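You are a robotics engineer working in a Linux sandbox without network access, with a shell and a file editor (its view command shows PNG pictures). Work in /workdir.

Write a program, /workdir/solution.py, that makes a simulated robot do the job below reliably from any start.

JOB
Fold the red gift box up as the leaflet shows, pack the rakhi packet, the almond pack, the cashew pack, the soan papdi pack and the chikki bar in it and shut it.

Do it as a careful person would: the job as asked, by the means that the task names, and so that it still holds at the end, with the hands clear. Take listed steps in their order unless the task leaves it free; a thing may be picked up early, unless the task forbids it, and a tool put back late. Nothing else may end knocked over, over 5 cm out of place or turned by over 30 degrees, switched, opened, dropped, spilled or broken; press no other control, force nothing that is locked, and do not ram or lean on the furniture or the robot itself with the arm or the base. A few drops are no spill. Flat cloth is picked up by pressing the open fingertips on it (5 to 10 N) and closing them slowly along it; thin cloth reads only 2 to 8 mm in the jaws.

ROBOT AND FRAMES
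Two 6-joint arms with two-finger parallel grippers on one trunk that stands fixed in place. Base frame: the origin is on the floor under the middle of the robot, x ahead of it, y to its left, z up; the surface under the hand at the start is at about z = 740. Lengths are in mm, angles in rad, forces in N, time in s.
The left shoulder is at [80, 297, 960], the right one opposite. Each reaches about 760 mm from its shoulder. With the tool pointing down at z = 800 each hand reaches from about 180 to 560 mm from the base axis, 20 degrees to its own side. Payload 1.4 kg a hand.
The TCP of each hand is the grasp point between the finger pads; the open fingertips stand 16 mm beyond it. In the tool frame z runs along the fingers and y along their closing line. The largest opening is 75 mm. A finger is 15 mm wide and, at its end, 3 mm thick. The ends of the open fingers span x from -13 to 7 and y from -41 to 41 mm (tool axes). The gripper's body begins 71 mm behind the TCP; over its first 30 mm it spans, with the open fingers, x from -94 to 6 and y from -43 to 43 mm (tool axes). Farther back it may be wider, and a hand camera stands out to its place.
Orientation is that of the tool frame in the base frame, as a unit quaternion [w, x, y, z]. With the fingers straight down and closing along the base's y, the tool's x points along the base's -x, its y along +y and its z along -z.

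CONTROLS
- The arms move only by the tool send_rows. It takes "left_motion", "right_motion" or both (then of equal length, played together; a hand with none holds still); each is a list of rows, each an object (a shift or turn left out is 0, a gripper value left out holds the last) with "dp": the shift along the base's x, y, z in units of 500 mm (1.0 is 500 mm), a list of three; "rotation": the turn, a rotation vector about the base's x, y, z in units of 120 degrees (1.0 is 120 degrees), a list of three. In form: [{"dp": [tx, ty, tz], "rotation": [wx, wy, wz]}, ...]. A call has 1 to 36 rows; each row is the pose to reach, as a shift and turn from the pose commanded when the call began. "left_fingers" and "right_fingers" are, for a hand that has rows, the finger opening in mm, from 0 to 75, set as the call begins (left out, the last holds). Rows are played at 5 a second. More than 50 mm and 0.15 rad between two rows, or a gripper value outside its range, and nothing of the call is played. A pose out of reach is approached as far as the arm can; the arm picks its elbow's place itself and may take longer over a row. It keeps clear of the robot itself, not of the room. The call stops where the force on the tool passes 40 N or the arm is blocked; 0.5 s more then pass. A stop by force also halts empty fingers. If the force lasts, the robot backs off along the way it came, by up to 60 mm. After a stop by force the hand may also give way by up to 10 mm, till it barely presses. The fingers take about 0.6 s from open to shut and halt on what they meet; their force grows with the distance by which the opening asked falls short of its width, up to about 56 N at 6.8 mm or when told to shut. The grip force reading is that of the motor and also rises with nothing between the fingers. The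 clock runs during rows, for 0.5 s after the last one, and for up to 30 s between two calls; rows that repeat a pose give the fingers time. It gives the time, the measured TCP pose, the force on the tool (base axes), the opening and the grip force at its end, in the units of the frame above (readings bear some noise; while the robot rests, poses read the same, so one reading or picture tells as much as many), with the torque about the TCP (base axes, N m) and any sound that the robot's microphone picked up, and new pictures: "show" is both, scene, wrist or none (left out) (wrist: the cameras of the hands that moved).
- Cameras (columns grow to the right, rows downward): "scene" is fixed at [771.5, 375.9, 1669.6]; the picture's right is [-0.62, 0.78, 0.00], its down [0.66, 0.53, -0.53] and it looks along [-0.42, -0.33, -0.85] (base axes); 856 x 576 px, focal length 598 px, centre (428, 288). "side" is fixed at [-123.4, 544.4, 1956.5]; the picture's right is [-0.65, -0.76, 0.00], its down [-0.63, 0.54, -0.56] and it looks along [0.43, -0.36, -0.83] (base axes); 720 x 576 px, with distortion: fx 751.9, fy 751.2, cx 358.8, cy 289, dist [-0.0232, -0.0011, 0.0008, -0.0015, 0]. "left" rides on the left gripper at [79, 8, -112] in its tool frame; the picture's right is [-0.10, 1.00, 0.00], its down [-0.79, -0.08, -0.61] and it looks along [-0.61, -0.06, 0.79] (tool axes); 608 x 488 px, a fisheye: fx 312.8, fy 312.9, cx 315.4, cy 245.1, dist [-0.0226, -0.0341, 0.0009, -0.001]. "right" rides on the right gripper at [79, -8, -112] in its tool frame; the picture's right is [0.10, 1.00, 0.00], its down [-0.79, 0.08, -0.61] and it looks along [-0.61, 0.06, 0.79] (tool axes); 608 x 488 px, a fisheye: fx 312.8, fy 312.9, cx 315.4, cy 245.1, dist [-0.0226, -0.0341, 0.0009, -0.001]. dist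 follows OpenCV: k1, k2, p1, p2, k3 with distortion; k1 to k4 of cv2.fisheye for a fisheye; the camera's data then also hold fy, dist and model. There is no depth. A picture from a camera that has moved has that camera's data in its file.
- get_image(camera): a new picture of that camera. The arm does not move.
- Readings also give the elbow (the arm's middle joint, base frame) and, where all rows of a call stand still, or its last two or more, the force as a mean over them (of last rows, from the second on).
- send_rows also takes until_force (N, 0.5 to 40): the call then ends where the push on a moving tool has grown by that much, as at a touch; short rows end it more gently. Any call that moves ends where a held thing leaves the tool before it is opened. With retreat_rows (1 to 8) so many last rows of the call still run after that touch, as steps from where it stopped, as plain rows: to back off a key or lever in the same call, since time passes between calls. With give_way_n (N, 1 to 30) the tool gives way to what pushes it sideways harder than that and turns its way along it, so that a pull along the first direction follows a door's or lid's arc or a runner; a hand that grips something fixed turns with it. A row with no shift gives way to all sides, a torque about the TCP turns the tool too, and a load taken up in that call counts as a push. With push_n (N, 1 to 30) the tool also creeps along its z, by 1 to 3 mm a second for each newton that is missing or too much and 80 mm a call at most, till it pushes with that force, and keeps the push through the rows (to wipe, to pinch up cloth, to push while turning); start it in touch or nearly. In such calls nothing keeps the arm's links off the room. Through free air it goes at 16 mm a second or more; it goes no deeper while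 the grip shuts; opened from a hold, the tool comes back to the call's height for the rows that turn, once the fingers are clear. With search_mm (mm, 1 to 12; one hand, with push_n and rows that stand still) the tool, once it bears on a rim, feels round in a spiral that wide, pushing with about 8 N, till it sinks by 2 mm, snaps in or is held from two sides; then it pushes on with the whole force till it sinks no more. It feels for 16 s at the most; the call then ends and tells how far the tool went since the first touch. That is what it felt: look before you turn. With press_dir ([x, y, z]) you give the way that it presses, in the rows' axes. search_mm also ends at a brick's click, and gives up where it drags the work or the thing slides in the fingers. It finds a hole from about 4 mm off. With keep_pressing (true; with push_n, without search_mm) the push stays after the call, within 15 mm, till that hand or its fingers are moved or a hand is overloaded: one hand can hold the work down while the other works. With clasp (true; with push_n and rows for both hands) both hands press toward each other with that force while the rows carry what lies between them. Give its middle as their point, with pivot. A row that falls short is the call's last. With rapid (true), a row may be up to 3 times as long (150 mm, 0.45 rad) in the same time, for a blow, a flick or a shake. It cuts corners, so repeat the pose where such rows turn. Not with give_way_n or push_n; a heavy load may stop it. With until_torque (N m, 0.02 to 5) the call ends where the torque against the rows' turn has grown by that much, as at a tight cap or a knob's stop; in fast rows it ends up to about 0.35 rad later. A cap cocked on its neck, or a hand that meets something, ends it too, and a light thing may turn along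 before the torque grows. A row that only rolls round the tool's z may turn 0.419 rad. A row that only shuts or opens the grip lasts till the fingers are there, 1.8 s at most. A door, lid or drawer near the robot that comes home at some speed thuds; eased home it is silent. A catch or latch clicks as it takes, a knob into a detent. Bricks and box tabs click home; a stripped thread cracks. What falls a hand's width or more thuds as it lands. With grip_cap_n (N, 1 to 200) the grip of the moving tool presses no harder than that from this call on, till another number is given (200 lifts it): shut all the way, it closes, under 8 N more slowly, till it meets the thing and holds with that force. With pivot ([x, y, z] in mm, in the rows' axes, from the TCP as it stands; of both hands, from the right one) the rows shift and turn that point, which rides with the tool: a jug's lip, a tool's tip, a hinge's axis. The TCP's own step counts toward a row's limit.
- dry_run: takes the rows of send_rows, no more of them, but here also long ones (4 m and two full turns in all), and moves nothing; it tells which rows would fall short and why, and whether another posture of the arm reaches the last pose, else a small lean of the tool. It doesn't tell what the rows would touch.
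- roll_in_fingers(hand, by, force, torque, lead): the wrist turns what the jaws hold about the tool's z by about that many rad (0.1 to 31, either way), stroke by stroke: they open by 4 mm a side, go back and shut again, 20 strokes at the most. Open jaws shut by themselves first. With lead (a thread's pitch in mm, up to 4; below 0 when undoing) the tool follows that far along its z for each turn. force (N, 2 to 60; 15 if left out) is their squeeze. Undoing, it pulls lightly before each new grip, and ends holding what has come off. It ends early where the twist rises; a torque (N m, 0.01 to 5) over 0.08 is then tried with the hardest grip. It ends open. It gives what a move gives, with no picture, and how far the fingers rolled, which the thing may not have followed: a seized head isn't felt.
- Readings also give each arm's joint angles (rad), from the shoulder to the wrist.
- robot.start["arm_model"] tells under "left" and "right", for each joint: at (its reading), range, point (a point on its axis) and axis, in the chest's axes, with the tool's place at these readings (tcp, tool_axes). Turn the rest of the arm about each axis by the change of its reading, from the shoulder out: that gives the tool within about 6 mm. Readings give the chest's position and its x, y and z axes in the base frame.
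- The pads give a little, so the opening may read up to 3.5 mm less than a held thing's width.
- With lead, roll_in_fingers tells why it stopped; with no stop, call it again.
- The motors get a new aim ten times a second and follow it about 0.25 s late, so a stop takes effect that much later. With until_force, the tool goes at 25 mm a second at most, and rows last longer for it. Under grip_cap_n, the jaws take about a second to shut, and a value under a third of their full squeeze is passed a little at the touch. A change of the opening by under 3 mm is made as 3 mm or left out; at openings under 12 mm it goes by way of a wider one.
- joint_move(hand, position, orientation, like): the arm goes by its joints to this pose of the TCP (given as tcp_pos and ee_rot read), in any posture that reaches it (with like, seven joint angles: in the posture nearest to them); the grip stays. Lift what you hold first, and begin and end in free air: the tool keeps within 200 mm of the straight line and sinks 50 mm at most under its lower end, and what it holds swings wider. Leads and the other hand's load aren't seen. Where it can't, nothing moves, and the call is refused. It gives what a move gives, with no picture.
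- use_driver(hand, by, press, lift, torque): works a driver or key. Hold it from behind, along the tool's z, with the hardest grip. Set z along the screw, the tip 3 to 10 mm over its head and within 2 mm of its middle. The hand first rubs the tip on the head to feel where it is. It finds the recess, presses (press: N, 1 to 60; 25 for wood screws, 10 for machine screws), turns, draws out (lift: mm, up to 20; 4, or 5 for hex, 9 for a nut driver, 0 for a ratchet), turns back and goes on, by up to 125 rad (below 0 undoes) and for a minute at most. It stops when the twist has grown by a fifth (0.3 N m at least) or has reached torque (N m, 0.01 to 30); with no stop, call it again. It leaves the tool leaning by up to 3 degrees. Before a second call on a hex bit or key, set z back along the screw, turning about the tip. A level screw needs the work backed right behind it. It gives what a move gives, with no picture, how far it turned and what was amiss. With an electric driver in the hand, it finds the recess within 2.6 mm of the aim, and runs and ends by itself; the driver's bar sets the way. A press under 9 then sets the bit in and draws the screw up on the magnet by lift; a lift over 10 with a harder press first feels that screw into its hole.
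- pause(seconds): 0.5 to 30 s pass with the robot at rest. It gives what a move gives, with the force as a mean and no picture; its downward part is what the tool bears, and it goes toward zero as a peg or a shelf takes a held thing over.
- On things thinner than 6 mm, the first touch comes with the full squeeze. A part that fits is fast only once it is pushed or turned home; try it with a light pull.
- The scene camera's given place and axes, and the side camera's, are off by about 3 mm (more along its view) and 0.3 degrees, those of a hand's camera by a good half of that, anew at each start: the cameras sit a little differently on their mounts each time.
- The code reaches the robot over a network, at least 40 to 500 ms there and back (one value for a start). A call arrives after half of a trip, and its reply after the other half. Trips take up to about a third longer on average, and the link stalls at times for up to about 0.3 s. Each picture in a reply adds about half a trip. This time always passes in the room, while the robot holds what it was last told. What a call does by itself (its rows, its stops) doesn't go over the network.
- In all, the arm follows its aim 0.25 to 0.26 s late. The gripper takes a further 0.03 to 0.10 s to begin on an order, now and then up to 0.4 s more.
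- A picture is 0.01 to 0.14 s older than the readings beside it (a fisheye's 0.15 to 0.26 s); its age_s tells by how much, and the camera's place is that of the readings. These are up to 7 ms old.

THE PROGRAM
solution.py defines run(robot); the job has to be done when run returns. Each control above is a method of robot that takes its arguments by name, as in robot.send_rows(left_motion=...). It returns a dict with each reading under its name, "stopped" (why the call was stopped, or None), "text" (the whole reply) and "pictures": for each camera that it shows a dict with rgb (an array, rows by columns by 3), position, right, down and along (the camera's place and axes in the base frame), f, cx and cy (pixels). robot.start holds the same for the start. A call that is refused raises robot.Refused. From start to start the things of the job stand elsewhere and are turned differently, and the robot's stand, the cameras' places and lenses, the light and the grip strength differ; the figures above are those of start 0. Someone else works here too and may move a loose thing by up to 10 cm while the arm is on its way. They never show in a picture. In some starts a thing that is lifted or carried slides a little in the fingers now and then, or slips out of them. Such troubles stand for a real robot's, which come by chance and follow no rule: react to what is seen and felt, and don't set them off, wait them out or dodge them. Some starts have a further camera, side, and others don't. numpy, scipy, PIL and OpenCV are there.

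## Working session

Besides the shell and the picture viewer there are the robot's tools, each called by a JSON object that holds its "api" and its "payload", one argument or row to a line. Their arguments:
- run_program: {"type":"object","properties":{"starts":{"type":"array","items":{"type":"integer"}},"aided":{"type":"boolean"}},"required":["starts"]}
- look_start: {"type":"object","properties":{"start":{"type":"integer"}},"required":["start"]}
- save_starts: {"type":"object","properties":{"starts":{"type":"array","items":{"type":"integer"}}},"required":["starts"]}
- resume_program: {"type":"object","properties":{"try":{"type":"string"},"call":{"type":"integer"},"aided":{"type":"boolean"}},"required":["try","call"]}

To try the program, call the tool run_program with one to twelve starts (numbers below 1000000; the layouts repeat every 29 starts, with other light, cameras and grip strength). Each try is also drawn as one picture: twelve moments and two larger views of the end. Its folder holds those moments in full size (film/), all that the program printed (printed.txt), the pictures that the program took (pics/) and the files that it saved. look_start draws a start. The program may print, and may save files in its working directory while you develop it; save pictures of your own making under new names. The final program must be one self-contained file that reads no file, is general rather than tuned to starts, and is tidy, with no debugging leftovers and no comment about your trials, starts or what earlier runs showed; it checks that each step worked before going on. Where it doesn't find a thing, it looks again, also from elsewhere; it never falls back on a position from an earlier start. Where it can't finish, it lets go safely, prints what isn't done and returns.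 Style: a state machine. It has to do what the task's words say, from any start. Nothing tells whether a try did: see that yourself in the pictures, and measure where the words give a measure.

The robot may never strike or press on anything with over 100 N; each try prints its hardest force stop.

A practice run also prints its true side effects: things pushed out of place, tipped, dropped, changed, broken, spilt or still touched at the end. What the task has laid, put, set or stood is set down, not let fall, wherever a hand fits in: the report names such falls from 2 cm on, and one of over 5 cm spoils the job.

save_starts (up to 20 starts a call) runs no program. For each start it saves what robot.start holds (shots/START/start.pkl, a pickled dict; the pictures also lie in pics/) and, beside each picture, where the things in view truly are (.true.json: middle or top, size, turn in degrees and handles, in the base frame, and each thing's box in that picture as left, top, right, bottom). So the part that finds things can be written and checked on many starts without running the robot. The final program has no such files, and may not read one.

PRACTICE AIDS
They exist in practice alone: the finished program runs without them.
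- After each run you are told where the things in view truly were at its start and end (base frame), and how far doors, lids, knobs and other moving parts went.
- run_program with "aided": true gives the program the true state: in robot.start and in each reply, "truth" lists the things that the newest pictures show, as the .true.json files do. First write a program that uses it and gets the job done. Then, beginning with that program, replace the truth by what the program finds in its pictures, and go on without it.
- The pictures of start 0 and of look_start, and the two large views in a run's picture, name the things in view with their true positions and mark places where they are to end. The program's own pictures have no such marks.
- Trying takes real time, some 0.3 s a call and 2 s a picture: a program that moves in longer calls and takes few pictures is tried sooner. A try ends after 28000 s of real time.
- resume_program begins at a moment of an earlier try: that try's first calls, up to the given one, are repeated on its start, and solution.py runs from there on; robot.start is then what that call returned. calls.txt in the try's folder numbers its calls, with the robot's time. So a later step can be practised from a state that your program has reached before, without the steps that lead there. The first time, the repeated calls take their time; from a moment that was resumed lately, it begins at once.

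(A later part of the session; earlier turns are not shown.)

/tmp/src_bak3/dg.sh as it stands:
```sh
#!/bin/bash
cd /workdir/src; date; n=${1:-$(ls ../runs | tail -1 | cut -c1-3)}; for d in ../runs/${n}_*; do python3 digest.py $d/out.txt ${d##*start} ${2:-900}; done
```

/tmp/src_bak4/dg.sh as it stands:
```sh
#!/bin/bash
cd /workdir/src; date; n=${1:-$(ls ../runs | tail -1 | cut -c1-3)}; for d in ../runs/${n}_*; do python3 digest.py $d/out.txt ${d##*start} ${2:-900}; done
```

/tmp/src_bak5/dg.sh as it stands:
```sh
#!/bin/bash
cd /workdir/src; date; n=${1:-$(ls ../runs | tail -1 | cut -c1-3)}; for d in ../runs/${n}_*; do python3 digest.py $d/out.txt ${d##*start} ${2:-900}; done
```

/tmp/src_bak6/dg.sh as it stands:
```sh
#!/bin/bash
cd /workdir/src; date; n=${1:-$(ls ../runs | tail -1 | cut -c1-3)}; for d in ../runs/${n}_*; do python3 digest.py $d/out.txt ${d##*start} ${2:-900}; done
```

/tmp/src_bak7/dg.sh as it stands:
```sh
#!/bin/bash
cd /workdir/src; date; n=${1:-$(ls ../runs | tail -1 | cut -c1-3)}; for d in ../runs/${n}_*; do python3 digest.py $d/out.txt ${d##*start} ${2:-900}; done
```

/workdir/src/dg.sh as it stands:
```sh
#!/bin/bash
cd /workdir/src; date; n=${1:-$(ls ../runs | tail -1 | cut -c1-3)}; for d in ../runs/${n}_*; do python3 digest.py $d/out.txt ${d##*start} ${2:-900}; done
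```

{"api": "run_program", "payload": {
  "starts": [1034,1035,1036,1037,1038,1039,1040,1041,1042,1043,1044,1045],
  "aided": true
}}

```text
start 1034: the program ran to its end; ended at 1085 s after 534 calls; force stops 0; side effects: none; picture: runs/083_start1034/film.png
truly, at the start (base frame, mm): red gift box middle [517.0, 59.0, 741.0], turned 160.0 degrees; rakhi packet middle [731.0, 374.0, 748.0], turned 24.0 degrees; red gift box inside top [517.0, 58.0, 743.0], turned 160.0 degrees; almond pack middle [374.0, 275.0, 750.0], turned -126.0 degrees; cashew pack middle [547.0, 347.0, 750.0], turned 30.0 degrees; soan papdi pack middle [751.0, 206.0, 750.0], turned 4.0 degrees; chikki bar middle [399.0, -331.0, 748.0], turned -157.0 degrees; red gift box right lid wing middle [329.0, -111.0, 741.0], turned to 0.0 degrees (shut 90.0, open 0.0); red gift box right back ear middle [358.0, -2.0, 741.0], turned to 0.0 degrees (shut 90.0, open 0.0); red gift box lid middle [441.0, -148.0, 741.0], turned to 0.0 degrees (shut 90.0, open 0.0); red gift box back wall middle [478.0, -47.0, 741.0], turned to -0.0 degrees (shut 90.0, open 0.0); red gift box right front ear middle [436.0, 209.0, 741.0], turned to -0.0 degrees (shut 90.0, open 0.0); red gift box lid flap middle [405.0, -245.0, 741.0], turned to 0.0 degrees (shut 90.0, open 0.0); red gift box right side middle [397.0, 104.0, 741.0], turned to 0.0 degrees (shut 90.0, open 0.0); red gift box left lid wing middle [550.0, -192.0, 741.0], turned to 0.0 degrees (shut 90.0, open 0.0); red gift box front wall middle [556.0, 166.0, 741.0], turned to -0.0 degrees (shut 90.0, open 0.0)
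truly, at the end (base frame, mm): red gift box wall top middle [389.0, 134.0, 794.0], turned to 93.8 degrees (shut 90.0, open 0.0); red gift box front wall middle [389.0, 138.0, 768.0], turned to 89.5 degrees (shut 90.0, open 0.0); red gift box inner wall middle [389.0, 131.0, 768.0], turned to 85.4 degrees (shut 90.0, open 0.0); red gift box lid flap middle [389.0, 126.0, 769.0], turned to 86.5 degrees (shut 90.0, open 0.0); red gift box lid middle [392.0, 44.0, 793.0], turned to 93.3 degrees (shut 90.0, open 0.0); red gift box right side middle [290.0, 48.0, 768.0], turned to 89.7 degrees (shut 90.0, open 0.0); red gift box right lid wing middle [296.0, 44.0, 772.0], turned to 92.0 degrees (shut 90.0, open 0.0); red gift box right back ear middle [323.0, -35.0, 768.0], turned to 89.5 degrees (shut 90.0, open 0.0); red gift box back wall middle [395.0, -37.0, 768.0], turned to 87.7 degrees (shut 90.0, open 0.0); red gift box left lid wing middle [487.0, 50.0, 772.0], turned to 95.8 degrees (shut 90.0, open 0.0); red gift box left side middle [494.0, 54.0, 768.0], turned to 89.7 degrees (shut 90.0, open 0.0)
truly, parts that move: red gift box right lid wing turns from 90 (shut) to 0 (open) degrees: 0 at the start, 0 to 172 on the way, 92 at the end; red gift box right back ear turns from 90 (shut) to 0 (open) degrees: 0 at the start, -77.9 to 172 on the way, 89.5 at the end; red gift box lid turns from 90 (shut) to 0 (open) degrees: 0 at the start, -1.4 to 93.7 on the way, 93.3 at the end; red gift box back wall turns from 90 (shut) to 0 (open) degrees: -0 at the start, -6.8 to 90.5 on the way, 87.7 at the end; red gift box right front ear turns from 90 (shut) to 0 (open) degrees: -0 at the start, -78.8 to 167 on the way, 89.6 at the end; red gift box lid flap turns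 from 90 (shut) to 0 (open) degrees: 0 at the start, 0 to 151.2 on the way, 86.5 at the end; red gift box right side turns from 90 (shut) to 0 (open) degrees: 0 at the start, 0 to 161.6 on the way, 89.7 at the end; red gift box left lid wing turns from 90 (shut) to 0 (open) degrees: 0 at the start, 0 to 172 on the way, 95.8 at the end
Trouble: stopped in row 2 (left hand): the held thing left the tool; the commanded pose is now the measured one
Trouble: stopped in row 6 (left hand): the arm was blocked (hand on something outside); the commanded pose is now the measured one
The box is folded, packed and shut.

start 1035: the program ran to its end; ended at 909 s after 485 calls; force stops 0; side effects: none; picture: runs/083_start1035/film.png
truly, at the start (base frame, mm): red gift box middle [446.0, -209.0, 742.0], turned 21.0 degrees; rakhi packet middle [378.0, 416.0, 748.0], turned -30.0 degrees; red gift box inside top [445.0, -208.0, 743.0], turned 21.0 degrees; almond pack middle [406.0, 214.0, 750.0], turned 129.0 degrees; cashew pack middle [561.0, 292.0, 750.0], turned -29.0 degrees; soan papdi pack middle [531.0, 171.0, 750.0], turned -18.0 degrees; chikki bar middle [344.0, -427.0, 748.0], turned -56.0 degrees; red gift box lid flap middle [332.0, 95.0, 742.0], turned to -0.0 degrees (shut 90.0, open 0.0); red gift box left front ear middle [365.0, -360.0, 742.0], turned to -0.0 degrees (shut 90.0, open 0.0); red gift box lid middle [368.0, -2.0, 742.0], turned to 0.1 degrees (shut 90.0, open 0.0); red gift box right lid wing middle [477.0, 42.0, 742.0], turned to 0.0 degrees (shut 90.0, open 0.0); red gift box left side middle [326.0, -254.0, 742.0], turned to -0.0 degrees (shut 90.0, open 0.0); red gift box left lid wing middle [257.0, -40.0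, 742.0], turned to 0.0 degrees (shut 90.0, open 0.0); red gift box inner wall middle [506.0, -371.0, 742.0], turned to 0.0 degrees (shut 90.0, open 0.0); red gift box wall top middle [496.0, -343.0, 742.0], turned to -0.0 degrees (shut 90.0, open 0.0); red gift box front wall middle [485.0, -315.0, 742.0], turned to -0.0 degrees (shut 90.0, open 0.0)
truly, at the end (base frame, mm): red gift box wall top middle [383.0, -127.0, 795.0], turned to 82.1 degrees (shut 90.0, open 0.0); red gift box front wall middle [383.0, -130.0, 768.0], turned to 89.5 degrees (shut 90.0, open 0.0); red gift box inner wall middle [383.0, -123.0, 769.0], turned to 97.1 degrees (shut 90.0, open 0.0); red gift box lid flap middle [383.0, -119.0, 773.0], turned to 87.5 degrees (shut 90.0, open 0.0); red gift box lid middle [387.0, -36.0, 795.0], turned to 92.2 degrees (shut 90.0, open 0.0); red gift box left lid wing middle [291.0, -36.0, 774.0], turned to 92.7 degrees (shut 90.0, open 0.0); red gift box left side middle [285.0, -39.0, 768.0], turned to 89.6 degrees (shut 90.0, open 0.0); red gift box left back ear middle [318.0, 43.0, 768.0], turned to 89.5 degrees (shut 90.0, open 0.0); red gift box back wall middle [390.0, 44.0, 768.0], turned to 87.6 degrees (shut 90.0, open 0.0); red gift box right lid wing middle [482.0, -44.0, 774.0], turned to 94.5 degrees (shut 90.0, open 0.0); red gift box right side middle [488.0, -48.0, 768.0], turned to 89.6 degrees (shut 90.0, open 0.0); red gift box right back ear middle [462.0, 37.0, 768.0], turned to 89.5 degrees (shut 90.0, open 0.0)
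truly, parts that move: red gift box lid flap turns from 90 (shut) to 0 (open) degrees: -0 at the start, -0 to 153.4 on the way, 87.5 at the end; red gift box left front ear turns from 90 (shut) to 0 (open) degrees: -0 at the start, -78.9 to 169.8 on the way, 89.6 at the end; red gift box lid turns from 90 (shut) to 0 (open) degrees: 0.1 at the start, -1.2 to 93.4 on the way, 92.2 at the end; red gift box right lid wing turns from 90 (shut) to 0 (open) degrees: 0 at the start, 0 to 172 on the way, 94.5 at the end; red gift box left side turns from 90 (shut) to 0 (open) degrees: -0 at the start, -0 to 161.5 on the way, 89.6 at the end; red gift box left lid wing turns from 90 (shut) to 0 (open) degrees: 0 at the start, 0 to 172 on the way, 92.7 at the end; red gift box inner wall turns from 90 (shut) to 0 (open) degrees: 0 at the start, -0.3 to 110.9 on the way, 97.1 at the end; red gift box wall top turns from 90 (shut) to 0 (open) degrees: -0 at the start, -0 to 98.1 on the way, 82.1 at the end
The box is folded, packed and shut.

start 1036: the program ran to its end; ended at 821 s after 421 calls; force stops 0; side effects: none; picture: runs/083_start1036/film.png
truly, at the start (base frame, mm): red gift box middle [347.0, -49.0, 741.0], turned 173.0 degrees; rakhi packet middle [373.0, 384.0, 748.0], turned 27.0 degrees; red gift box inside top [347.0, -50.0, 743.0], turned 173.0 degrees; almond pack middle [588.0, 258.0, 750.0], turned -111.0 degrees; cashew pack middle [270.0, 233.0, 750.0], turned 106.0 degrees; soan papdi pack middle [461.0, 223.0, 750.0], turned -150.0 degrees; chikki bar middle [455.0, -449.0, 748.0], turned 18.0 degrees; red gift box right side middle [220.0, -33.0, 741.0], turned to 0.0 degrees (shut 90.0, open 0.0); red gift box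 right back ear middle [207.0, -145.0, 741.0], turned to 0.0 degrees (shut 90.0, open 0.0); red gift box right front ear middle [234.0, 78.0, 741.0], turned to -0.0 degrees (shut 90.0, open 0.0); red gift box back wall middle [334.0, -161.0, 741.0], turned to -0.0 degrees (shut 90.0, open 0.0); red gift box front wall middle [361.0, 64.0, 741.0], turned to -0.0 degrees (shut 90.0, open 0.0); red gift box inner wall middle [368.0, 123.0, 741.0], turned to -0.0 degrees (shut 90.0, open 0.0); red gift box wall top middle [364.0, 94.0, 741.0], turned to -0.0 degrees (shut 90.0, open 0.0); red gift box left side middle [475.0, -64.0, 741.0], turned to 0.0 degrees (shut 90.0, open 0.0); red gift box right lid wing middle [204.0, -258.0, 741.0], turned to 0.0 degrees (shut 90.0, open 0.0)
truly, at the end (base frame, mm): red gift box wall top middle [382.0, 134.0, 795.0], turned to 82.5 degrees (shut 90.0, open 0.0); red gift box front wall middle [382.0, 138.0, 768.0], turned to 89.5 degrees (shut 90.0, open 0.0); red gift box inner wall middle [382.0, 131.0, 769.0], turned to 96.7 degrees (shut 90.0, open 0.0); red gift box lid flap middle [382.0, 126.0, 772.0], turned to 87.2 degrees (shut 90.0, open 0.0); red gift box lid middle [384.0, 44.0, 794.0], turned to 92.6 degrees (shut 90.0, open 0.0); red gift box right lid wing middle [288.0, 44.0, 774.0], turned to 92.5 degrees (shut 90.0, open 0.0); red gift box right side middle [283.0, 48.0, 768.0], turned to 89.6 degrees (shut 90.0, open 0.0); red gift box right back ear middle [314.0, -35.0, 768.0], turned to 89.5 degrees (shut 90.0, open 0.0); red gift box back wall middle [387.0, -37.0, 768.0], turned to 87.6 degrees (shut 90.0, open 0.0); red gift box left lid wing middle [480.0, 50.0, 774.0], turned to 94.7 degrees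 (shut 90.0, open 0.0); red gift box left side middle [486.0, 54.0, 768.0], turned to 89.7 degrees (shut 90.0, open 0.0); gift box leaflet middle [701.0, -206.0, 873.0], turned -92.0 degrees
truly, parts that move: red gift box right side turns from 90 (shut) to 0 (open) degrees: 0 at the start, 0 to 161.5 on the way, 89.6 at the end; red gift box right back ear turns from 90 (shut) to 0 (open) degrees: 0 at the start, -75.7 to 171.1 on the way, 89.5 at the end; red gift box right front ear turns from 90 (shut) to 0 (open) degrees: -0 at the start, -78.8 to 168.4 on the way, 89.6 at the end; red gift box back wall turns from 90 (shut) to 0 (open) degrees: -0 at the start, -4.8 to 90.5 on the way, 87.6 at the end; red gift box front wall turns from 90 (shut) to 0 (open) degrees: -0 at the start, -0.2 to 90.5 on the way, 89.5 at the end; red gift box inner wall turns from 90 (shut) to 0 (open) degrees: -0 at the start, -0 to 110.4 on the way, 96.7 at the end; red gift box wall top turns from 90 (shut) to 0 (open) degrees: -0 at the start, -0 to 97.6 on the way, 82.5 at the end; red gift box left side turns from 90 (shut) to 0 (open) degrees: 0 at the start, 0 to 160.6 on the way, 89.7 at the end
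The box is folded, packed and shut.

start 1037: the program ran to its end; ended at 940 s after 451 calls; force stops 0; side effects: none; picture: runs/083_start1037/film.png
truly, at the start (base frame, mm): red gift box middle [378.0, 106.0, 741.0], turned -165.0 degrees; rakhi packet middle [441.0, 491.0, 748.0], turned 19.0 degrees; red gift box inside top [378.0, 104.0, 743.0], turned -165.0 degrees; almond pack middle [251.0, 369.0, 750.0], turned -133.0 degrees; cashew pack middle [384.0, 390.0, 750.0], turned -83.0 degrees; soan papdi pack middle [562.0, 386.0, 750.0], turned -124.0 degrees; chikki bar middle [537.0, -323.0, 748.0], turned 92.0 degrees; red gift box inner wall middle [333.0, 272.0, 741.0], turned to -0.0 degrees (shut 90.0, open 0.0); red gift box wall top middle [340.0, 244.0, 741.0], turned to -0.0 degrees (shut 90.0, open 0.0); red gift box lid flap middle [462.0, -208.0, 741.0], turned to 0.0 degrees (shut 90.0, open 0.0); red gift box right lid wing middle [323.0, -142.0, 741.0], turned to 0.0 degrees (shut 90.0, open 0.0); red gift box front wall middle [348.0, 215.0, 741.0], turned to -0.0 degrees (shut 90.0, open 0.0); red gift box left front ear middle [472.0, 248.0, 741.0], turned to -0.0 degrees (shut 90.0, open 0.0); red gift box lid middle [435.0, -108.0, 741.0], turned to 0.0 degrees (shut 90.0, open 0.0); red gift box right front ear middle [225.0, 181.0, 741.0], turned to -0.0 degrees (shut 90.0, open 0.0); red gift box right back ear middle [283.0, -36.0, 741.0], turned to 0.0 degrees (shut 90.0, open 0.0)
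truly, at the end (base frame, mm): red gift box wall top middle [380.0, 130.0, 795.0], turned to 82.6 degrees (shut 90.0, open 0.0); red gift box front wall middle [380.0, 133.0, 768.0], turned to 89.5 degrees (shut 90.0, open 0.0); red gift box inner wall middle [380.0, 126.0, 769.0], turned to 96.5 degrees (shut 90.0, open 0.0); red gift box lid flap middle [380.0, 122.0, 771.0], turned to 86.9 degrees (shut 90.0, open 0.0); red gift box lid middle [382.0, 39.0, 794.0], turned to 92.9 degrees (shut 90.0, open 0.0); red gift box right side middle [280.0, 44.0, 768.0], turned to 89.7 degrees (shut 90.0, open 0.0); red gift box right lid wing middle [286.0, 40.0, 773.0], turned to 93.3 degrees (shut 90.0, open 0.0); red gift box right back ear middle [311.0, -39.0, 768.0], turned to 89.5 degrees (shut 90.0, open 0.0); red gift box back wall middle [384.0, -41.0, 768.0], turned to 87.7 degrees (shut 90.0, open 0.0); red gift box left lid wing middle [477.0, 45.0, 773.0], turned to 95.7 degrees (shut 90.0, open 0.0); red gift box left side middle [483.0, 49.0, 768.0], turned to 89.7 degrees (shut 90.0, open 0.0)
truly, parts that move: red gift box inner wall turns from 90 (shut) to 0 (open) degrees: -0 at the start, -0.6 to 110.4 on the way, 96.5 at the end; red gift box wall top turns from 90 (shut) to 0 (open) degrees: -0 at the start, -0 to 98.2 on the way, 82.6 at the end; red gift box lid flap turns from 90 (shut) to 0 (open) degrees: 0 at the start, 0 to 154 on the way, 86.9 at the end; red gift box right lid wing turns from 90 (shut) to 0 (open) degrees: 0 at the start, 0 to 172 on the way, 93.3 at the end; red gift box front wall turns from 90 (shut) to 0 (open) degrees: -0 at the start, -0.2 to 90.5 on the way, 89.5 at the end; red gift box left front ear turns from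 90 (shut) to 0 (open) degrees: -0 at the start, -76.6 to 168.1 on the way, 89.6 at the end; red gift box lid turns from 90 (shut) to 0 (open) degrees: 0 at the start, -1.3 to 94.2 on the way, 92.9 at the end; red gift box right front ear turns from 90 (shut) to 0 (open) degrees: -0 at the start, -74.7 to 172 on the way, 89.6 at the end
The box is folded, packed and shut.

start 1038: the program ran to its end; ended at 850 s after 459 calls; force stops 0; side effects: none; picture: runs/083_start1038/film.png
truly, at the start (base frame, mm): red gift box middle [495.0, 80.0, 742.0], turned 180.0 degrees; rakhi packet middle [351.0, 308.0, 748.0], turned -65.0 degrees; red gift box inside top [495.0, 78.0, 743.0], turned 180.0 degrees; almond pack middle [399.0, 468.0, 750.0], turned -134.0 degrees; cashew pack middle [568.0, 379.0, 750.0], turned -59.0 degrees; soan papdi pack middle [674.0, 282.0, 750.0], turned 59.0 degrees; chikki bar middle [410.0, -372.0, 748.0], turned 13.0 degrees; red gift box right front ear middle [368.0, 193.0, 742.0], turned to -0.0 degrees (shut 90.0, open 0.0); red gift box right back ear middle [366.0, -32.0, 742.0], turned to -0.0 degrees (shut 90.0, open 0.0); red gift box right side middle [367.0, 80.0, 742.0], turned to -0.0 degrees (shut 90.0, open 0.0); red gift box right lid wing middle [376.0, -144.0, 742.0], turned to 0.0 degrees (shut 90.0, open 0.0); red gift box inner wall middle [496.0, 252.0, 742.0], turned to 0.0 degrees (shut 90.0, open 0.0); red gift box wall top middle [496.0, 223.0, 742.0], turned to -0.0 degrees (shut 90.0, open 0.0); red gift box front wall middle [496.0, 193.0, 742.0], turned to -0.0 degrees (shut 90.0, open 0.0); red gift box back wall middle [494.0, -34.0, 742.0], turned to -0.1 degrees (shut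 90.0, open 0.0); red gift box lid middle [494.0, -142.0, 741.0], turned to 0.1 degrees (shut 90.0, open 0.0)
truly, at the end (base frame, mm): red gift box wall top middle [382.0, 133.0, 795.0], turned to 82.0 degrees (shut 90.0, open 0.0); red gift box front wall middle [382.0, 136.0, 768.0], turned to 89.5 degrees (shut 90.0, open 0.0); red gift box inner wall middle [382.0, 129.0, 769.0], turned to 97.1 degrees (shut 90.0, open 0.0); red gift box right side middle [284.0, 46.0, 768.0], turned to 89.7 degrees (shut 90.0, open 0.0); red gift box lid middle [385.0, 42.0, 792.0], turned to 94.1 degrees (shut 90.0, open 0.0); red gift box right lid wing middle [289.0, 42.0, 771.0], turned to 91.9 degrees (shut 90.0, open 0.0); red gift box right back ear middle [316.0, -37.0, 768.0], turned to 89.5 degrees (shut 90.0, open 0.0); red gift box back wall middle [388.0, -38.0, 768.0], turned to 87.7 degrees (shut 90.0, open 0.0); red gift box left lid wing middle [481.0, 49.0, 771.0], turned to 94.3 degrees (shut 90.0, open 0.0); red gift box left side middle [487.0, 53.0, 768.0], turned to 89.7 degrees (shut 90.0, open 0.0)
truly, parts that move: red gift box right front ear turns from 90 (shut) to 0 (open) degrees: -0 at the start, -78.4 to 169.5 on the way, 89.6 at the end; red gift box right back ear turns from 90 (shut) to 0 (open) degrees: -0 at the start, -74.4 to 169.2 on the way, 89.5 at the end; red gift box right side turns from 90 (shut) to 0 (open) degrees: -0 at the start, -0 to 161.2 on the way, 89.7 at the end; red gift box right lid wing turns from 90 (shut) to 0 (open) degrees: 0 at the start, 0 to 172 on the way, 91.9 at the end; red gift box inner wall turns from 90 (shut) to 0 (open) degrees: 0 at the start, -0.4 to 109.5 on the way, 97.1 at the end; red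 gift box wall top turns from 90 (shut) to 0 (open) degrees: -0 at the start, -0 to 98.1 on the way, 82 at the end; red gift box front wall turns from 90 (shut) to 0 (open) degrees: -0 at the start, -0.3 to 90.5 on the way, 89.5 at the end; red gift box back wall turns from 90 (shut) to 0 (open) degrees: -0.1 at the start, -5.2 to 90.5 on the way, 87.7 at the end
The box is folded, packed and shut.

start 1039: the program ran to its end; ended at 864 s after 454 calls; force stops 1, the hardest at 40 N; side effects: none; picture: runs/083_start1039/film.png
truly, at the start (base frame, mm): red gift box middle [433.0, 74.0, 741.0], turned 158.0 degrees; rakhi packet middle [306.0, 361.0, 748.0], turned -164.0 degrees; red gift box inside top [432.0, 72.0, 743.0], turned 158.0 degrees; almond pack middle [264.0, 252.0, 750.0], turned 179.0 degrees; cashew pack middle [446.0, 347.0, 750.0], turned 102.0 degrees; soan papdi pack middle [566.0, 356.0, 750.0], turned -72.0 degrees; chikki bar middle [476.0, -314.0, 748.0], turned -109.0 degrees; red gift box right back ear middle [272.0, 17.0, 741.0], turned to 0.0 degrees (shut 90.0, open 0.0); red gift box right lid wing middle [240.0, -91.0, 741.0], turned to 0.0 degrees (shut 90.0, open 0.0); red gift box back wall middle [391.0, -31.0, 741.0], turned to -0.0 degrees (shut 90.0, open 0.0); red gift box right front ear middle [356.0, 226.0, 741.0], turned to -0.0 degrees (shut 90.0, open 0.0); red gift box lid middle [351.0, -132.0, 741.0], turned to 0.0 degrees (shut 90.0, open 0.0); red gift box right side middle [314.0, 121.0, 741.0], turned to 0.0 degrees (shut 90.0, open 0.0); red gift box inner wall middle [497.0, 234.0, 741.0], turned to -0.0 degrees (shut 90.0, open 0.0); red gift box wall top middle [486.0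, 207.0, 741.0], turned to -0.0 degrees (shut 90.0, open 0.0); red gift box lid flap middle [313.0, -228.0, 741.0], turned to 0.0 degrees (shut 90.0, open 0.0)
truly, at the end (base frame, mm): red gift box wall top middle [384.0, 132.0, 795.0], turned to 81.7 degrees (shut 90.0, open 0.0); red gift box front wall middle [384.0, 135.0, 768.0], turned to 89.5 degrees (shut 90.0, open 0.0); red gift box inner wall middle [384.0, 128.0, 769.0], turned to 97.4 degrees (shut 90.0, open 0.0); red gift box lid flap middle [384.0, 124.0, 773.0], turned to 87.5 degrees (shut 90.0, open 0.0); red gift box lid middle [389.0, 42.0, 795.0], turned to 92.3 degrees (shut 90.0, open 0.0); red gift box right lid wing middle [292.0, 40.0, 774.0], turned to 91.8 degrees (shut 90.0, open 0.0); red gift box right side middle [287.0, 43.0, 768.0], turned to 89.6 degrees (shut 90.0, open 0.0); red gift box right back ear middle [320.0, -38.0, 768.0], turned to 89.5 degrees (shut 90.0, open 0.0); red gift box back wall middle [393.0, -39.0, 768.0], turned to 87.6 degrees (shut 90.0, open 0.0); red gift box left lid wing middle [484.0, 50.0, 774.0], turned to 94.4 degrees (shut 90.0, open 0.0); red gift box left side middle [490.0, 54.0, 768.0], turned to 89.6 degrees (shut 90.0, open 0.0)
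truly, parts that move: red gift box right back ear turns from 90 (shut) to 0 (open) degrees: 0 at the start, -78.8 to 171.6 on the way, 89.5 at the end; red gift box right lid wing turns from 90 (shut) to 0 (open) degrees: 0 at the start, 0 to 172 on the way, 91.8 at the end; red gift box back wall turns from 90 (shut) to 0 (open) degrees: -0 at the start, -3.3 to 90.5 on the way, 87.6 at the end; red gift box right front ear turns from 90 (shut) to 0 (open) degrees: -0 at the start, -78.9 to 172 on the way, 89.6 at the end; red gift box lid turns from 90 (shut) to 0 (open) degrees: 0 at the start, -1.2 to 93.3 on the way, 92.3 at the end; red gift box right side turns from 90 (shut) to 0 (open) degrees: 0 at the start, 0 to 161.6 on the way, 89.6 at the end; red gift box inner wall turns from 90 (shut) to 0 (open) degrees: -0 at the start, -0.2 to 110.1 on the way, 97.4 at the end; red gift box wall top turns from 90 (shut) to 0 (open) degrees: -0 at the start, -0 to 98.1 on the way, 81.7 at the end
The box is folded, packed and shut.

start 1040: the program ran to its end; ended at 917 s after 475 calls; force stops 0; side effects: none; picture: runs/083_start1040/film.png
truly, at the start (base frame, mm): red gift box middle [495.0, -93.0, 741.0], turned 166.0 degrees; rakhi packet middle [459.0, 185.0, 748.0], turned 9.0 degrees; red gift box inside top [495.0, -94.0, 743.0], turned 166.0 degrees; almond pack middle [574.0, 237.0, 750.0], turned -61.0 degrees; cashew pack middle [666.0, 167.0, 750.0], turned -101.0 degrees; soan papdi pack middle [329.0, 216.0, 750.0], turned -28.0 degrees; chikki bar middle [425.0, -522.0, 748.0], turned 150.0 degrees; red gift box lid flap middle [418.0, -408.0, 741.0], turned to 0.0 degrees (shut 90.0, open 0.0); red gift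 box right lid wing middle [327.0, -283.0, 741.0], turned to 0.0 degrees (shut 90.0, open 0.0); red gift box lid middle [442.0, -308.0, 741.0], turned to 0.0 degrees (shut 90.0, open 0.0); red gift box left lid wing middle [556.0, -339.0, 741.0], turned to 0.0 degrees (shut 90.0, open 0.0); red gift box back wall middle [468.0, -203.0, 741.0], turned to -0.0 degrees (shut 90.0, open 0.0); red gift box right back ear middle [344.0, -172.0, 741.0], turned to 0.0 degrees (shut 90.0, open 0.0); red gift box left back ear middle [593.0, -233.0, 741.0], turned to 0.0 degrees (shut 90.0, open 0.0)
truly, at the end (base frame, mm): red gift box middle [388.0, 49.0, 741.0], turned -179.0 degrees; red gift box wall top middle [386.0, 132.0, 795.0], turned to 80.5 degrees (shut 90.0, open 0.0); red gift box front wall middle [386.0, 135.0, 768.0], turned to 89.5 degrees (shut 90.0, open 0.0); red gift box inner wall middle [386.0, 128.0, 770.0], turned to 98.6 degrees (shut 90.0, open 0.0); red gift box lid flap middle [386.0, 124.0, 774.0], turned to 87.9 degrees (shut 90.0, open 0.0); red gift box right lid wing middle [292.0, 43.0, 775.0], turned to 91.8 degrees (shut 90.0, open 0.0); red gift box right side middle [286.0, 46.0, 768.0], turned to 89.6 degrees (shut 90.0, open 0.0); red gift box lid middle [388.0, 41.0, 795.0], turned to 91.8 degrees (shut 90.0, open 0.0); red gift box right back ear middle [317.0, -36.0, 768.0], turned to 89.5 degrees (shut 90.0, open 0.0); red gift box back wall middle [390.0, -39.0, 768.0], turned to 87.6 degrees (shut 90.0, open 0.0); red gift box left lid wing middle [483.0, 47.0, 775.0], turned to 95.2 degrees (shut 90.0, open 0.0); red gift box left side middle [489.0, 51.0, 768.0], turned to 89.6 degrees (shut 90.0, open 0.0)
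truly, parts that move: red gift box lid flap turns from 90 (shut) to 0 (open) degrees: 0 at the start, 0 to 154.6 on the way, 87.9 at the end; red gift box right lid wing turns from 90 (shut) to 0 (open) degrees: 0 at the start, 0 to 172 on the way, 91.8 at the end; red gift box lid turns from 90 (shut) to 0 (open) degrees: 0 at the start, -1.3 to 93.5 on the way, 91.8 at the end; red gift box left lid wing turns from 90 (shut) to 0 (open) degrees: 0 at the start, 0 to 172 on the way, 95.2 at the end; red gift box back wall turns from 90 (shut) to 0 (open) degrees: -0 at the start, -2.8 to 90.5 on the way, 87.6 at the end; red gift box right back ear turns from 90 (shut) to 0 (open) degrees: 0 at the start, -76.8 to 172 on the way, 89.5 at the end; red gift box left back ear turns from 90 (shut) to 0 (open) degrees: 0 at the start, -77.4 to 165.9 on the way, 85.4 at the end; red gift box right front ear turns from 90 (shut) to 0 (open) degrees: -0 at the start, -78.9 to 172 on the way, 89.6 at the end
The box is folded, packed and shut.

start 1041: the program ran to its end; ended at 917 s after 456 calls; force stops 0; side effects: none; picture: runs/083_start1041/film.png
truly, at the start (base frame, mm): red gift box middle [345.0, 7.0, 741.0], turned -169.0 degrees; rakhi packet middle [527.0, 368.0, 748.0], turned -16.0 degrees; red gift box inside top [345.0, 5.0, 743.0], turned -169.0 degrees; almond pack middle [264.0, 294.0, 750.0], turned 148.0 degrees; cashew pack middle [305.0, 451.0, 750.0], turned 177.0 degrees; soan papdi pack middle [548.0, 259.0, 750.0], turned -24.0 degrees; chikki bar middle [422.0, -420.0, 748.0], turned -165.0 degrees; red gift box right side middle [219.0, -17.0, 741.0], turned to 0.0 degrees (shut 90.0, open 0.0); red gift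 box right back ear middle [241.0, -128.0, 741.0], turned to 0.0 degrees (shut 90.0, open 0.0); red gift box right front ear middle [198.0, 93.0, 741.0], turned to -0.0 degrees (shut 90.0, open 0.0); red gift box back wall middle [367.0, -104.0, 741.0], turned to -0.0 degrees (shut 90.0, open 0.0); red gift box front wall middle [324.0, 118.0, 741.0], turned to -0.0 degrees (shut 90.0, open 0.0); red gift box wall top middle [318.0, 147.0, 741.0], turned to -0.0 degrees (shut 90.0, open 0.0); red gift box inner wall middle [312.0, 176.0, 741.0], turned to -0.0 degrees (shut 90.0, open 0.0); red gift box left side middle [471.0, 31.0, 741.0], turned to 0.0 degrees (shut 90.0, open 0.0); red gift box right lid wing middle [272.0, -236.0, 741.0], turned to 0.0 degrees (shut 90.0, open 0.0)
truly, at the end (base frame, mm): red gift box wall top middle [379.0, 131.0, 795.0], turned to 81.8 degrees (shut 90.0, open 0.0); red gift box front wall middle [379.0, 134.0, 768.0], turned to 89.5 degrees (shut 90.0, open 0.0); red gift box inner wall middle [379.0, 127.0, 769.0], turned to 97.3 degrees (shut 90.0, open 0.0); red gift box lid flap middle [379.0, 122.0, 771.0], turned to 87.0 degrees (shut 90.0, open 0.0); red gift box lid middle [383.0, 40.0, 794.0], turned to 92.8 degrees (shut 90.0, open 0.0); red gift box right side middle [281.0, 43.0, 768.0], turned to 89.6 degrees (shut 90.0, open 0.0); red gift box right lid wing middle [287.0, 39.0, 773.0], turned to 92.3 degrees (shut 90.0, open 0.0); red gift box right back ear middle [314.0, -39.0, 768.0], turned to 89.5 degrees (shut 90.0, open 0.0); red gift box back wall middle [387.0, -40.0, 768.0], turned to 87.7 degrees (shut 90.0, open 0.0); red gift box left lid wing middle [478.0, 48.0, 773.0], turned to 94.4 degrees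 (shut 90.0, open 0.0); red gift box left side middle [484.0, 52.0, 768.0], turned to 89.6 degrees (shut 90.0, open 0.0)
truly, parts that move: red gift box right side turns from 90 (shut) to 0 (open) degrees: 0 at the start, 0 to 161.7 on the way, 89.6 at the end; red gift box right back ear turns from 90 (shut) to 0 (open) degrees: 0 at the start, -78.8 to 171.8 on the way, 89.5 at the end; red gift box right front ear turns from 90 (shut) to 0 (open) degrees: -0 at the start, -78.5 to 172 on the way, 89.6 at the end; red gift box back wall turns from 90 (shut) to 0 (open) degrees: -0 at the start, -3.6 to 90.5 on the way, 87.7 at the end; red gift box front wall turns from 90 (shut) to 0 (open) degrees: -0 at the start, -0.3 to 90.5 on the way, 89.5 at the end; red gift box wall top turns from 90 (shut) to 0 (open) degrees: -0 at the start, -0 to 98.2 on the way, 81.8 at the end; red gift box inner wall turns from 90 (shut) to 0 (open) degrees: -0 at the start, -0.1 to 110.1 on the way, 97.3 at the end; red gift box left side turns from 90 (shut) to 0 (open) degrees: 0 at the start, 0 to 161.1 on the way, 89.6 at the end
Trouble: the left arm cannot withdraw
The box is folded, packed and shut.

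start 1042: the program ran to its end; ended at 997 s after 432 calls; force stops 0; side effects: none; picture: runs/083_start1042/film.png
truly, at the start (base frame, mm): red gift box middle [435.0, 98.0, 742.0], turned -173.0 degrees; rakhi packet middle [480.0, 473.0, 748.0], turned -150.0 degrees; red gift box inside top [435.0, 97.0, 743.0], turned -173.0 degrees; almond pack middle [461.0, 369.0, 750.0], turned 174.0 degrees; cashew pack middle [319.0, 450.0, 750.0], turned 122.0 degrees; soan papdi pack middle [635.0, 433.0, 750.0], turned 66.0 degrees; chikki bar middle [432.0, -311.0, 748.0], turned -4.0 degrees; red gift box inner wall middle [413.0, 270.0, 742.0], turned to 0.0 degrees (shut 90.0, open 0.0); red gift box wall top middle [417.0, 240.0, 742.0], turned to -0.0 degrees (shut 90.0, open 0.0); red gift box right front ear middle [294.0, 194.0, 742.0], turned to -0.0 degrees (shut 90.0, open 0.0); red gift box front wall middle [421.0, 211.0, 742.0], turned to -0.0 degrees (shut 90.0, open 0.0); red gift box lid flap middle [475.0, -224.0, 742.0], turned to -0.0 degrees (shut 90.0, open 0.0); red gift box right lid wing middle [346.0, -139.0, 742.0], turned to 0.0 degrees (shut 90.0, open 0.0); red gift box left front ear middle [548.0, 226.0, 742.0], turned to -0.0 degrees (shut 90.0, open 0.0); red gift box right side middle [308.0, 82.0, 742.0], turned to -0.0 degrees (shut 90.0, open 0.0); red gift box lid middle [462.0, -121.0, 741.0], turned to 0.1 degrees (shut 90.0, open 0.0)
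truly, at the end (base frame, mm): red gift box middle [390.0, 51.0, 741.0], turned -177.0 degrees; red gift box wall top middle [386.0, 134.0, 795.0], turned to 82.0 degrees (shut 90.0, open 0.0); red gift box front wall middle [386.0, 138.0, 768.0], turned to 89.5 degrees (shut 90.0, open 0.0); red gift box inner wall middle [386.0, 130.0, 769.0], turned to 97.2 degrees (shut 90.0, open 0.0); red gift box lid flap middle [386.0, 126.0, 770.0], turned to 86.6 degrees (shut 90.0, open 0.0); red gift box lid middle [390.0, 44.0, 793.0], turned to 93.2 degrees (shut 90.0, open 0.0); red gift box right side middle [288.0, 46.0, 768.0], turned to 89.6 degrees (shut 90.0, open 0.0); red gift box right lid wing middle [294.0, 43.0, 773.0], turned to 93.8 degrees (shut 90.0, open 0.0); red gift box right back ear middle [321.0, -36.0, 768.0], turned to 89.5 degrees (shut 90.0, open 0.0); red gift box back wall middle [394.0, -37.0, 768.0], turned to 87.7 degrees (shut 90.0, open 0.0); red gift box left side middle [491.0, 55.0, 768.0], turned to 89.6 degrees (shut 90.0, open 0.0)
truly, parts that move: red gift box inner wall turns from 90 (shut) to 0 (open) degrees: 0 at the start, -0.1 to 109.5 on the way, 97.2 at the end; red gift box wall top turns from 90 (shut) to 0 (open) degrees: -0 at the start, -0 to 98.3 on the way, 82 at the end; red gift box right front ear turns from 90 (shut) to 0 (open) degrees: -0 at the start, -78.5 to 172 on the way, 89.6 at the end; red gift box front wall turns from 90 (shut) to 0 (open) degrees: -0 at the start, -0.3 to 90.5 on the way, 89.5 at the end; red gift box lid flap turns from 90 (shut) to 0 (open) degrees: -0 at the start, -0 to 152.2 on the way, 86.6 at the end; red gift box right lid wing turns from 90 (shut) to 0 (open) degrees: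 0 at the start, 0 to 172 on the way, 93.8 at the end; red gift box left front ear turns from 90 (shut) to 0 (open) degrees: -0 at the start, -74.5 to 169.2 on the way, 89.6 at the end; red gift box right side turns from 90 (shut) to 0 (open) degrees: -0 at the start, -0 to 161.2 on the way, 89.6 at the end
The box is folded, packed and shut.

start 1043: the program ran to its end; ended at 943 s after 478 calls; force stops 0; side effects: none; picture: runs/083_start1043/film.png
truly, at the start (base frame, mm): red gift box middle [363.0, 148.0, 741.0], turned 176.0 degrees; rakhi packet middle [281.0, 432.0, 748.0], turned 142.0 degrees; red gift box inside top [363.0, 146.0, 743.0], turned 176.0 degrees; almond pack middle [634.0, 272.0, 750.0], turned 137.0 degrees; cashew pack middle [533.0, 406.0, 750.0], turned 97.0 degrees; soan papdi pack middle [452.0, 291.0, 753.0], turned 103.0 degrees; chikki bar middle [373.0, -384.0, 748.0], turned 42.0 degrees; red gift box right back ear middle [228.0, 44.0, 741.0], turned to 0.0 degrees (shut 90.0, open 0.0); red gift box right front ear middle [242.0, 268.0, 741.0], turned to -0.0 degrees (shut 90.0, open 0.0); red gift box back wall middle [356.0, 35.0, 741.0], turned to -0.0 degrees (shut 90.0, open 0.0); red gift box right lid wing middle [232.0, -69.0, 741.0], turned to 0.0 degrees (shut 90.0, open 0.0); red gift box inner wall middle [373.0, 320.0, 741.0], turned to 0.0 degrees (shut 90.0, open 0.0); red gift box wall top middle [372.0, 291.0, 741.0], turned to 0.0 degrees (shut 90.0, open 0.0); red gift box lid middle [349.0, -73.0, 741.0], turned to 0.0 degrees (shut 90.0, open 0.0); red gift box front wall middle [370.0, 261.0, 741.0], turned to -0.0 degrees (shut 90.0, open 0.0); red gift box right side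 middle [235.0, 156.0, 741.0], turned to -0.0 degrees (shut 90.0, open 0.0)
truly, at the end (base frame, mm): red gift box wall top middle [385.0, 135.0, 795.0], turned to 81.9 degrees (shut 90.0, open 0.0); red gift box front wall middle [384.0, 139.0, 768.0], turned to 89.5 degrees (shut 90.0, open 0.0); red gift box inner wall middle [385.0, 132.0, 769.0], turned to 97.2 degrees (shut 90.0, open 0.0); red gift box right side middle [287.0, 48.0, 768.0], turned to 89.7 degrees (shut 90.0, open 0.0); red gift box lid middle [388.0, 45.0, 792.0], turned to 94.1 degrees (shut 90.0, open 0.0); red gift box right lid wing middle [292.0, 44.0, 771.0], turned to 92.8 degrees (shut 90.0, open 0.0); red gift box back wall middle [392.0, -36.0, 768.0], turned to 87.7 degrees (shut 90.0, open 0.0); red gift box left lid wing middle [483.0, 52.0, 771.0], turned to 95.1 degrees (shut 90.0, open 0.0); red gift box left side middle [490.0, 56.0, 768.0], turned to 89.7 degrees (shut 90.0, open 0.0)
truly, parts that move: red gift box right back ear turns from 90 (shut) to 0 (open) degrees: 0 at the start, -78.9 to 166.6 on the way, 89.5 at the end; red gift box right front ear turns from 90 (shut) to 0 (open) degrees: -0 at the start, -77.7 to 172 on the way, 89.6 at the end; red gift box back wall turns from 90 (shut) to 0 (open) degrees: -0 at the start, -4 to 90.5 on the way, 87.7 at the end; red gift box right lid wing turns from 90 (shut) to 0 (open) degrees: 0 at the start, 0 to 172 on the way, 92.8 at the end; red gift box inner wall turns from 90 (shut) to 0 (open) degrees: 0 at the start, -0.2 to 110.7 on the way, 97.2 at the end; red gift box wall top turns from 90 (shut) to 0 (open) degrees: 0 at the start, 0 to 97.7 on the way, 81.9 at the end; red gift box lid turns from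 90 (shut) to 0 (open) degrees: 0 at the start, -1.3 to 94.5 on the way, 94.1 at the end; red gift box front wall turns from 90 (shut) to 0 (open) degrees: -0 at the start, -0.2 to 90.5 on the way, 89.5 at the end
Trouble: a pose is out of the arm's reach
The box is folded, packed and shut.

start 1044: the program ran to its end; ended at 843 s after 445 calls; force stops 0; side effects: none; picture: runs/083_start1044/film.png
truly, at the start (base frame, mm): red gift box middle [366.0, 102.0, 741.0], turned -165.0 degrees; rakhi packet middle [285.0, 304.0, 751.0], turned 147.0 degrees; red gift box inside top [366.0, 101.0, 743.0], turned -165.0 degrees; almond pack middle [398.0, 281.0, 753.0], turned 14.0 degrees; cashew pack middle [406.0, 387.0, 750.0], turned -50.0 degrees; soan papdi pack middle [609.0, 286.0, 750.0], turned -35.0 degrees; chikki bar middle [495.0, -364.0, 748.0], turned 111.0 degrees; red gift box inner wall middle [320.0, 269.0, 741.0], turned to 0.0 degrees (shut 90.0, open 0.0); red gift box wall top middle [328.0, 240.0, 741.0], turned to 0.0 degrees (shut 90.0, open 0.0); red gift box right back ear middle [272.0, -40.0, 741.0], turned to 0.0 degrees (shut 90.0, open 0.0); red gift box right side middle [242.0, 68.0, 742.0], turned to -0.0 degrees (shut 90.0, open 0.0); red gift box front wall middle [336.0, 211.0, 741.0], turned to -0.0 degrees (shut 90.0, open 0.0); red gift box right front ear middle [213.0, 177.0, 742.0], turned to -0.0 degrees (shut 90.0, open 0.0); red gift box back wall middle [396.0, -7.0, 741.0], turned to -0.0 degrees (shut 90.0, open 0.0); red gift box right lid wing middle [312.0, -146.0, 741.0], turned to 0.0 degrees (shut 90.0, open 0.0); red gift box left front ear middle [460.0, 244.0, 741.0], turned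 to -0.0 degrees (shut 90.0, open 0.0)
truly, at the end (base frame, mm): red gift box wall top middle [385.0, 136.0, 795.0], turned to 82.0 degrees (shut 90.0, open 0.0); red gift box front wall middle [385.0, 140.0, 768.0], turned to 89.5 degrees (shut 90.0, open 0.0); red gift box inner wall middle [385.0, 133.0, 769.0], turned to 97.2 degrees (shut 90.0, open 0.0); red gift box lid flap middle [385.0, 128.0, 772.0], turned to 87.1 degrees (shut 90.0, open 0.0); red gift box lid middle [387.0, 46.0, 794.0], turned to 92.6 degrees (shut 90.0, open 0.0); red gift box right side middle [286.0, 50.0, 768.0], turned to 89.6 degrees (shut 90.0, open 0.0); red gift box right lid wing middle [291.0, 47.0, 773.0], turned to 91.5 degrees (shut 90.0, open 0.0); red gift box right back ear middle [317.0, -32.0, 768.0], turned to 89.5 degrees (shut 90.0, open 0.0); red gift box back wall middle [390.0, -35.0, 768.0], turned to 87.6 degrees (shut 90.0, open 0.0); red gift box left lid wing middle [483.0, 52.0, 773.0], turned to 94.6 degrees (shut 90.0, open 0.0); red gift box left side middle [489.0, 56.0, 768.0], turned to 89.6 degrees (shut 90.0, open 0.0); gift box leaflet middle [714.0, -129.0, 873.0], turned -88.0 degrees
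truly, parts that move: red gift box inner wall turns from 90 (shut) to 0 (open) degrees: 0 at the start, -0.4 to 110 on the way, 97.2 at the end; red gift box wall top turns from 90 (shut) to 0 (open) degrees: 0 at the start, 0 to 98.3 on the way, 82 at the end; red gift box right back ear turns from 90 (shut) to 0 (open) degrees: 0 at the start, -76.6 to 172 on the way, 89.5 at the end; red gift box right side turns from 90 (shut) to 0 (open) degrees: -0 at the start, -0 to 161.5 on the way, 89.6 at the end; red gift box front wall turns from 90 (shut) to 0 (open) degrees: -0 at the start, -0.3 to 90.5 on the way, 89.5 at the end; red gift box right front ear turns from 90 (shut) to 0 (open) degrees: -0 at the start, -78.9 to 172 on the way, 89.6 at the end; red gift box back wall turns from 90 (shut) to 0 (open) degrees: -0 at the start, -3.2 to 90.5 on the way, 87.6 at the end; red gift box right lid wing turns from 90 (shut) to 0 (open) degrees: 0 at the start, 0 to 172 on the way, 91.5 at the end
The box is folded, packed and shut.

start 1045: the program ran to its end; ended at 918 s after 437 calls; force stops 0; side effects: none; picture: runs/083_start1045/film.png
truly, at the start (base frame, mm): red gift box middle [479.0, 5.0, 741.0], turned 179.0 degrees; rakhi packet middle [337.0, 292.0, 748.0], turned -92.0 degrees; red gift box inside top [479.0, 3.0, 743.0], turned 179.0 degrees; almond pack middle [432.0, 383.0, 750.0], turned 160.0 degrees; cashew pack middle [711.0, 219.0, 750.0], turned -159.0 degrees; soan papdi pack middle [524.0, 281.0, 750.0], turned -178.0 degrees; chikki bar middle [322.0, -445.0, 748.0], turned -1.0 degrees; red gift box right back ear middle [350.0, -106.0, 741.0], turned to 0.0 degrees (shut 90.0, open 0.0); red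 gift box inner wall middle [481.0, 178.0, 741.0], turned to -0.0 degrees (shut 90.0, open 0.0); red gift box right front ear middle [352.0, 119.0, 741.0], turned to -0.0 degrees (shut 90.0, open 0.0); red gift box right side middle [351.0, 7.0, 741.0], turned to 0.0 degrees (shut 90.0, open 0.0); red gift box wall top middle [481.0, 148.0, 741.0], turned to -0.0 degrees (shut 90.0, open 0.0); red gift box front wall middle [481.0, 118.0, 741.0], turned to -0.0 degrees (shut 90.0, open 0.0); red gift box right lid wing middle [358.0, -218.0, 741.0], turned to 0.0 degrees (shut 90.0, open 0.0); red gift box back wall middle [478.0, -108.0, 741.0], turned to -0.0 degrees (shut 90.0, open 0.0); red gift box lid middle [476.0, -216.0, 741.0], turned to 0.0 degrees (shut 90.0, open 0.0)
truly, at the end (base frame, mm): red gift box middle [388.0, 48.0, 741.0], turned -179.0 degrees; red gift box wall top middle [386.0, 131.0, 795.0], turned to 80.3 degrees (shut 90.0, open 0.0); red gift box front wall middle [386.0, 135.0, 768.0], turned to 89.5 degrees (shut 90.0, open 0.0); red gift box inner wall middle [386.0, 128.0, 770.0], turned to 98.9 degrees (shut 90.0, open 0.0); red gift box lid flap middle [387.0, 123.0, 768.0], turned to 86.1 degrees (shut 90.0, open 0.0); red gift box right side middle [287.0, 46.0, 768.0], turned to 89.7 degrees (shut 90.0, open 0.0); red gift box right lid wing middle [292.0, 42.0, 772.0], turned to 91.9 degrees (shut 90.0, open 0.0); red gift box lid middle [388.0, 41.0, 792.0], turned to 93.7 degrees (shut 90.0, open 0.0); red gift box right back ear middle [318.0, -37.0, 768.0], turned to 89.5 degrees (shut 90.0, open 0.0); red gift box back wall middle [390.0, -40.0, 768.0], turned to 87.7 degrees (shut 90.0, open 0.0); red gift box left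 back ear middle [462.0, -34.0, 768.0], turned to 89.5 degrees (shut 90.0, open 0.0); red gift box left lid wing middle [483.0, 46.0, 772.0], turned to 95.1 degrees (shut 90.0, open 0.0); red gift box left side middle [490.0, 50.0, 768.0], turned to 89.6 degrees (shut 90.0, open 0.0)
truly, parts that move: red gift box right back ear turns from 90 (shut) to 0 (open) degrees: 0 at the start, -75.3 to 170.5 on the way, 89.5 at the end; red gift box inner wall turns from 90 (shut) to 0 (open) degrees: -0 at the start, -0.3 to 110.2 on the way, 98.9 at the end; red gift box right front ear turns from 90 (shut) to 0 (open) degrees: -0 at the start, -78.7 to 172 on the way, 89.6 at the end; red gift box right side turns from 90 (shut) to 0 (open) degrees: 0 at the start, 0 to 161.3 on the way, 89.7 at the end; red gift box wall top turns from 90 (shut) to 0 (open) degrees: -0 at the start, -0.1 to 97.7 on the way, 80.3 at the end; red gift box front wall turns from 90 (shut) to 0 (open) degrees: -0 at the start, -0.3 to 90.5 on the way, 89.5 at the end; red gift box right lid wing turns from 90 (shut) to 0 (open) degrees: 0 at the start, 0 to 172 on the way, 91.9 at the end; red gift box back wall turns from 90 (shut) to 0 (open) degrees: -0 at the start, -2.4 to 90.5 on the way, 87.7 at the end
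The box is folded, packed and shut.
```

```bash
cd /workdir/src; ./dg.sh 083 700 | sed 's/\[HEARD[^]]*\] //g'
```

```text
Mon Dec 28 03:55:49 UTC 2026
1034 ^Kr ^Al slide slide slide slide slide pI pW+ pS+ fS+ dragl pS- fS- EARS sS- sS+ fFr tuck [STOP r 3 (left held thing left the tool; the com] [STOP r 2 (left held thing left the tool; the com] [STOP r 3 (left held thing left the tool; the com] click dragl fW+ pW- fW- pF fF fB drawRl drawRl ^Rl ^Al ^Cl [STOP r 2 (left held thing left the tool; the com] [TROUBLE r 2 (left held thing left the tool; the ] ^Cl drawSl [STOP r 6 (left arm was blocked (hand on somethin] [TROUBLE r 6 (left arm was bloc
1035 ^Kr ^Cl ^Al ^Sl slide slide slide pI pW- pS- fS- dragr pS+ fS+ e+ a+ e- a- sS+ sS- fFr tuck dragr fW- fW- pW+ fW+ pF fF fB ^Rl ^Al ^Cl ^Sl ^Kr shut OK 909
1036 ^Cl ^Sl slide pI pW+ pS+ fS+ dragl pS- fS- EARS sS- sS+ fFr tuck dragl fW+ pW- fW- pF fF fB ^Rl ^Al ^Cl ^Sl ^Kr shut OK 821
1037 ^Kr slide ^Kr pI pW+ pS+ fS+ dragl pS- fS- EARS sS- sS+ fFr tuck dragl fW+ pW- [STOP r 6 (right arm was blocked (hand on somethi] fW- pF fF fB ^Rl ^Al ^Al ^Cl ^Sl ^Kr shut OK 939
1038 ^Kr ^Rl slide slide pI pW+ pS+ fS+ dragl pS- [STOP r 6 (left arm was blocked (hand on somethin] fS- EARS sS- sS+ fFr tuck dragl fW+ pW- fW- pF fF fB ^Rl ^Rl ^Al ^Cl drawSl ^Sl ^Kr shut OK 850
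1039 ^Kr ^Al slide slide pI pW+ pS+ [STOP r 6 (left F 40 N (the readings are from aft] fS+ dragl pS- [STOP r 6 (left arm was blocked (hand on somethin] fS- EARS sS- sS+ fFr tuck dragl fW+ fW+ pW- fW- pF fF fB ^Rl ^Al ^Cl ^Sl ^Kr shut OK 864
1040 ^Al ^Sl ^Rl slide slide pI pW+ pS+ fS+ dragl pS- fS- EARS sS- sS+ fFr tuck [STOP r 6 (left held thing left the tool; the com] dragl fW+ pW- fW- pF fF fB ^Rl ^Al drawCl ^Cl ^Sl drawKr ^Kr shut OK 916
1041 ^Sl slide slide slide pI pW+ pS+ fS+ pS- fS- EARS sS- sS+ fFr tuck dragl fW+ fW+ pW- fW- pF [TROUBLE the left arm cannot withdraw] pF fF fB ^Rl ^Rl ^Rl ^Al ^Al ^Cl ^Sl ^Kr shut OK 916
1042 ^Kr slide pI pW+ pS+ fS+ dragl pS- fS- EARS sS- sS+ fFr tuck dragl fW+ fW+ pW- fW- pF fF fB ^Rl ^Al ^Cl ^Sl ^Sl [STOP None ["left hand out of reach, approached a] ^Kr shut OK 996
1043 ^Kr ^Sl slide slide pI pW+ pS+ fS+ dragl pS- fS- EARS sS- sS+ fFr tuck dragl fW+ pW- fW- [STOP None ['right hand out of reach, approached ] [TROUBLE a pose is out of the arm's reach] [STOP None ['left hand out of reach, approached a] [STOP None ['left hand out of reach, approached a] fW- pF fF fB ^Rl ^Al ^Cl ^Sl ^Kr shut OK 943
1044 ^Kr ^Rl ^Al ^Al ^Al slide slide pI pW+ pS+ fS+ dragl pS- fS- EARS sS- sS+ fFr tuck dragl fW+ pW- fW- pF fF fB ^Rl ^Al ^Cl ^Sl ^Kr shut OK 842
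1045 ^Rl slide pI pW+ pS+ fS+ dragl pS- fS- ^Sl EARS sS- sS+ fFr tuck dragl fW+ pW- fW- pF fF fB ^Rl ^Al drawCl ^Cl ^Sl ^Kr shut OK 917
```

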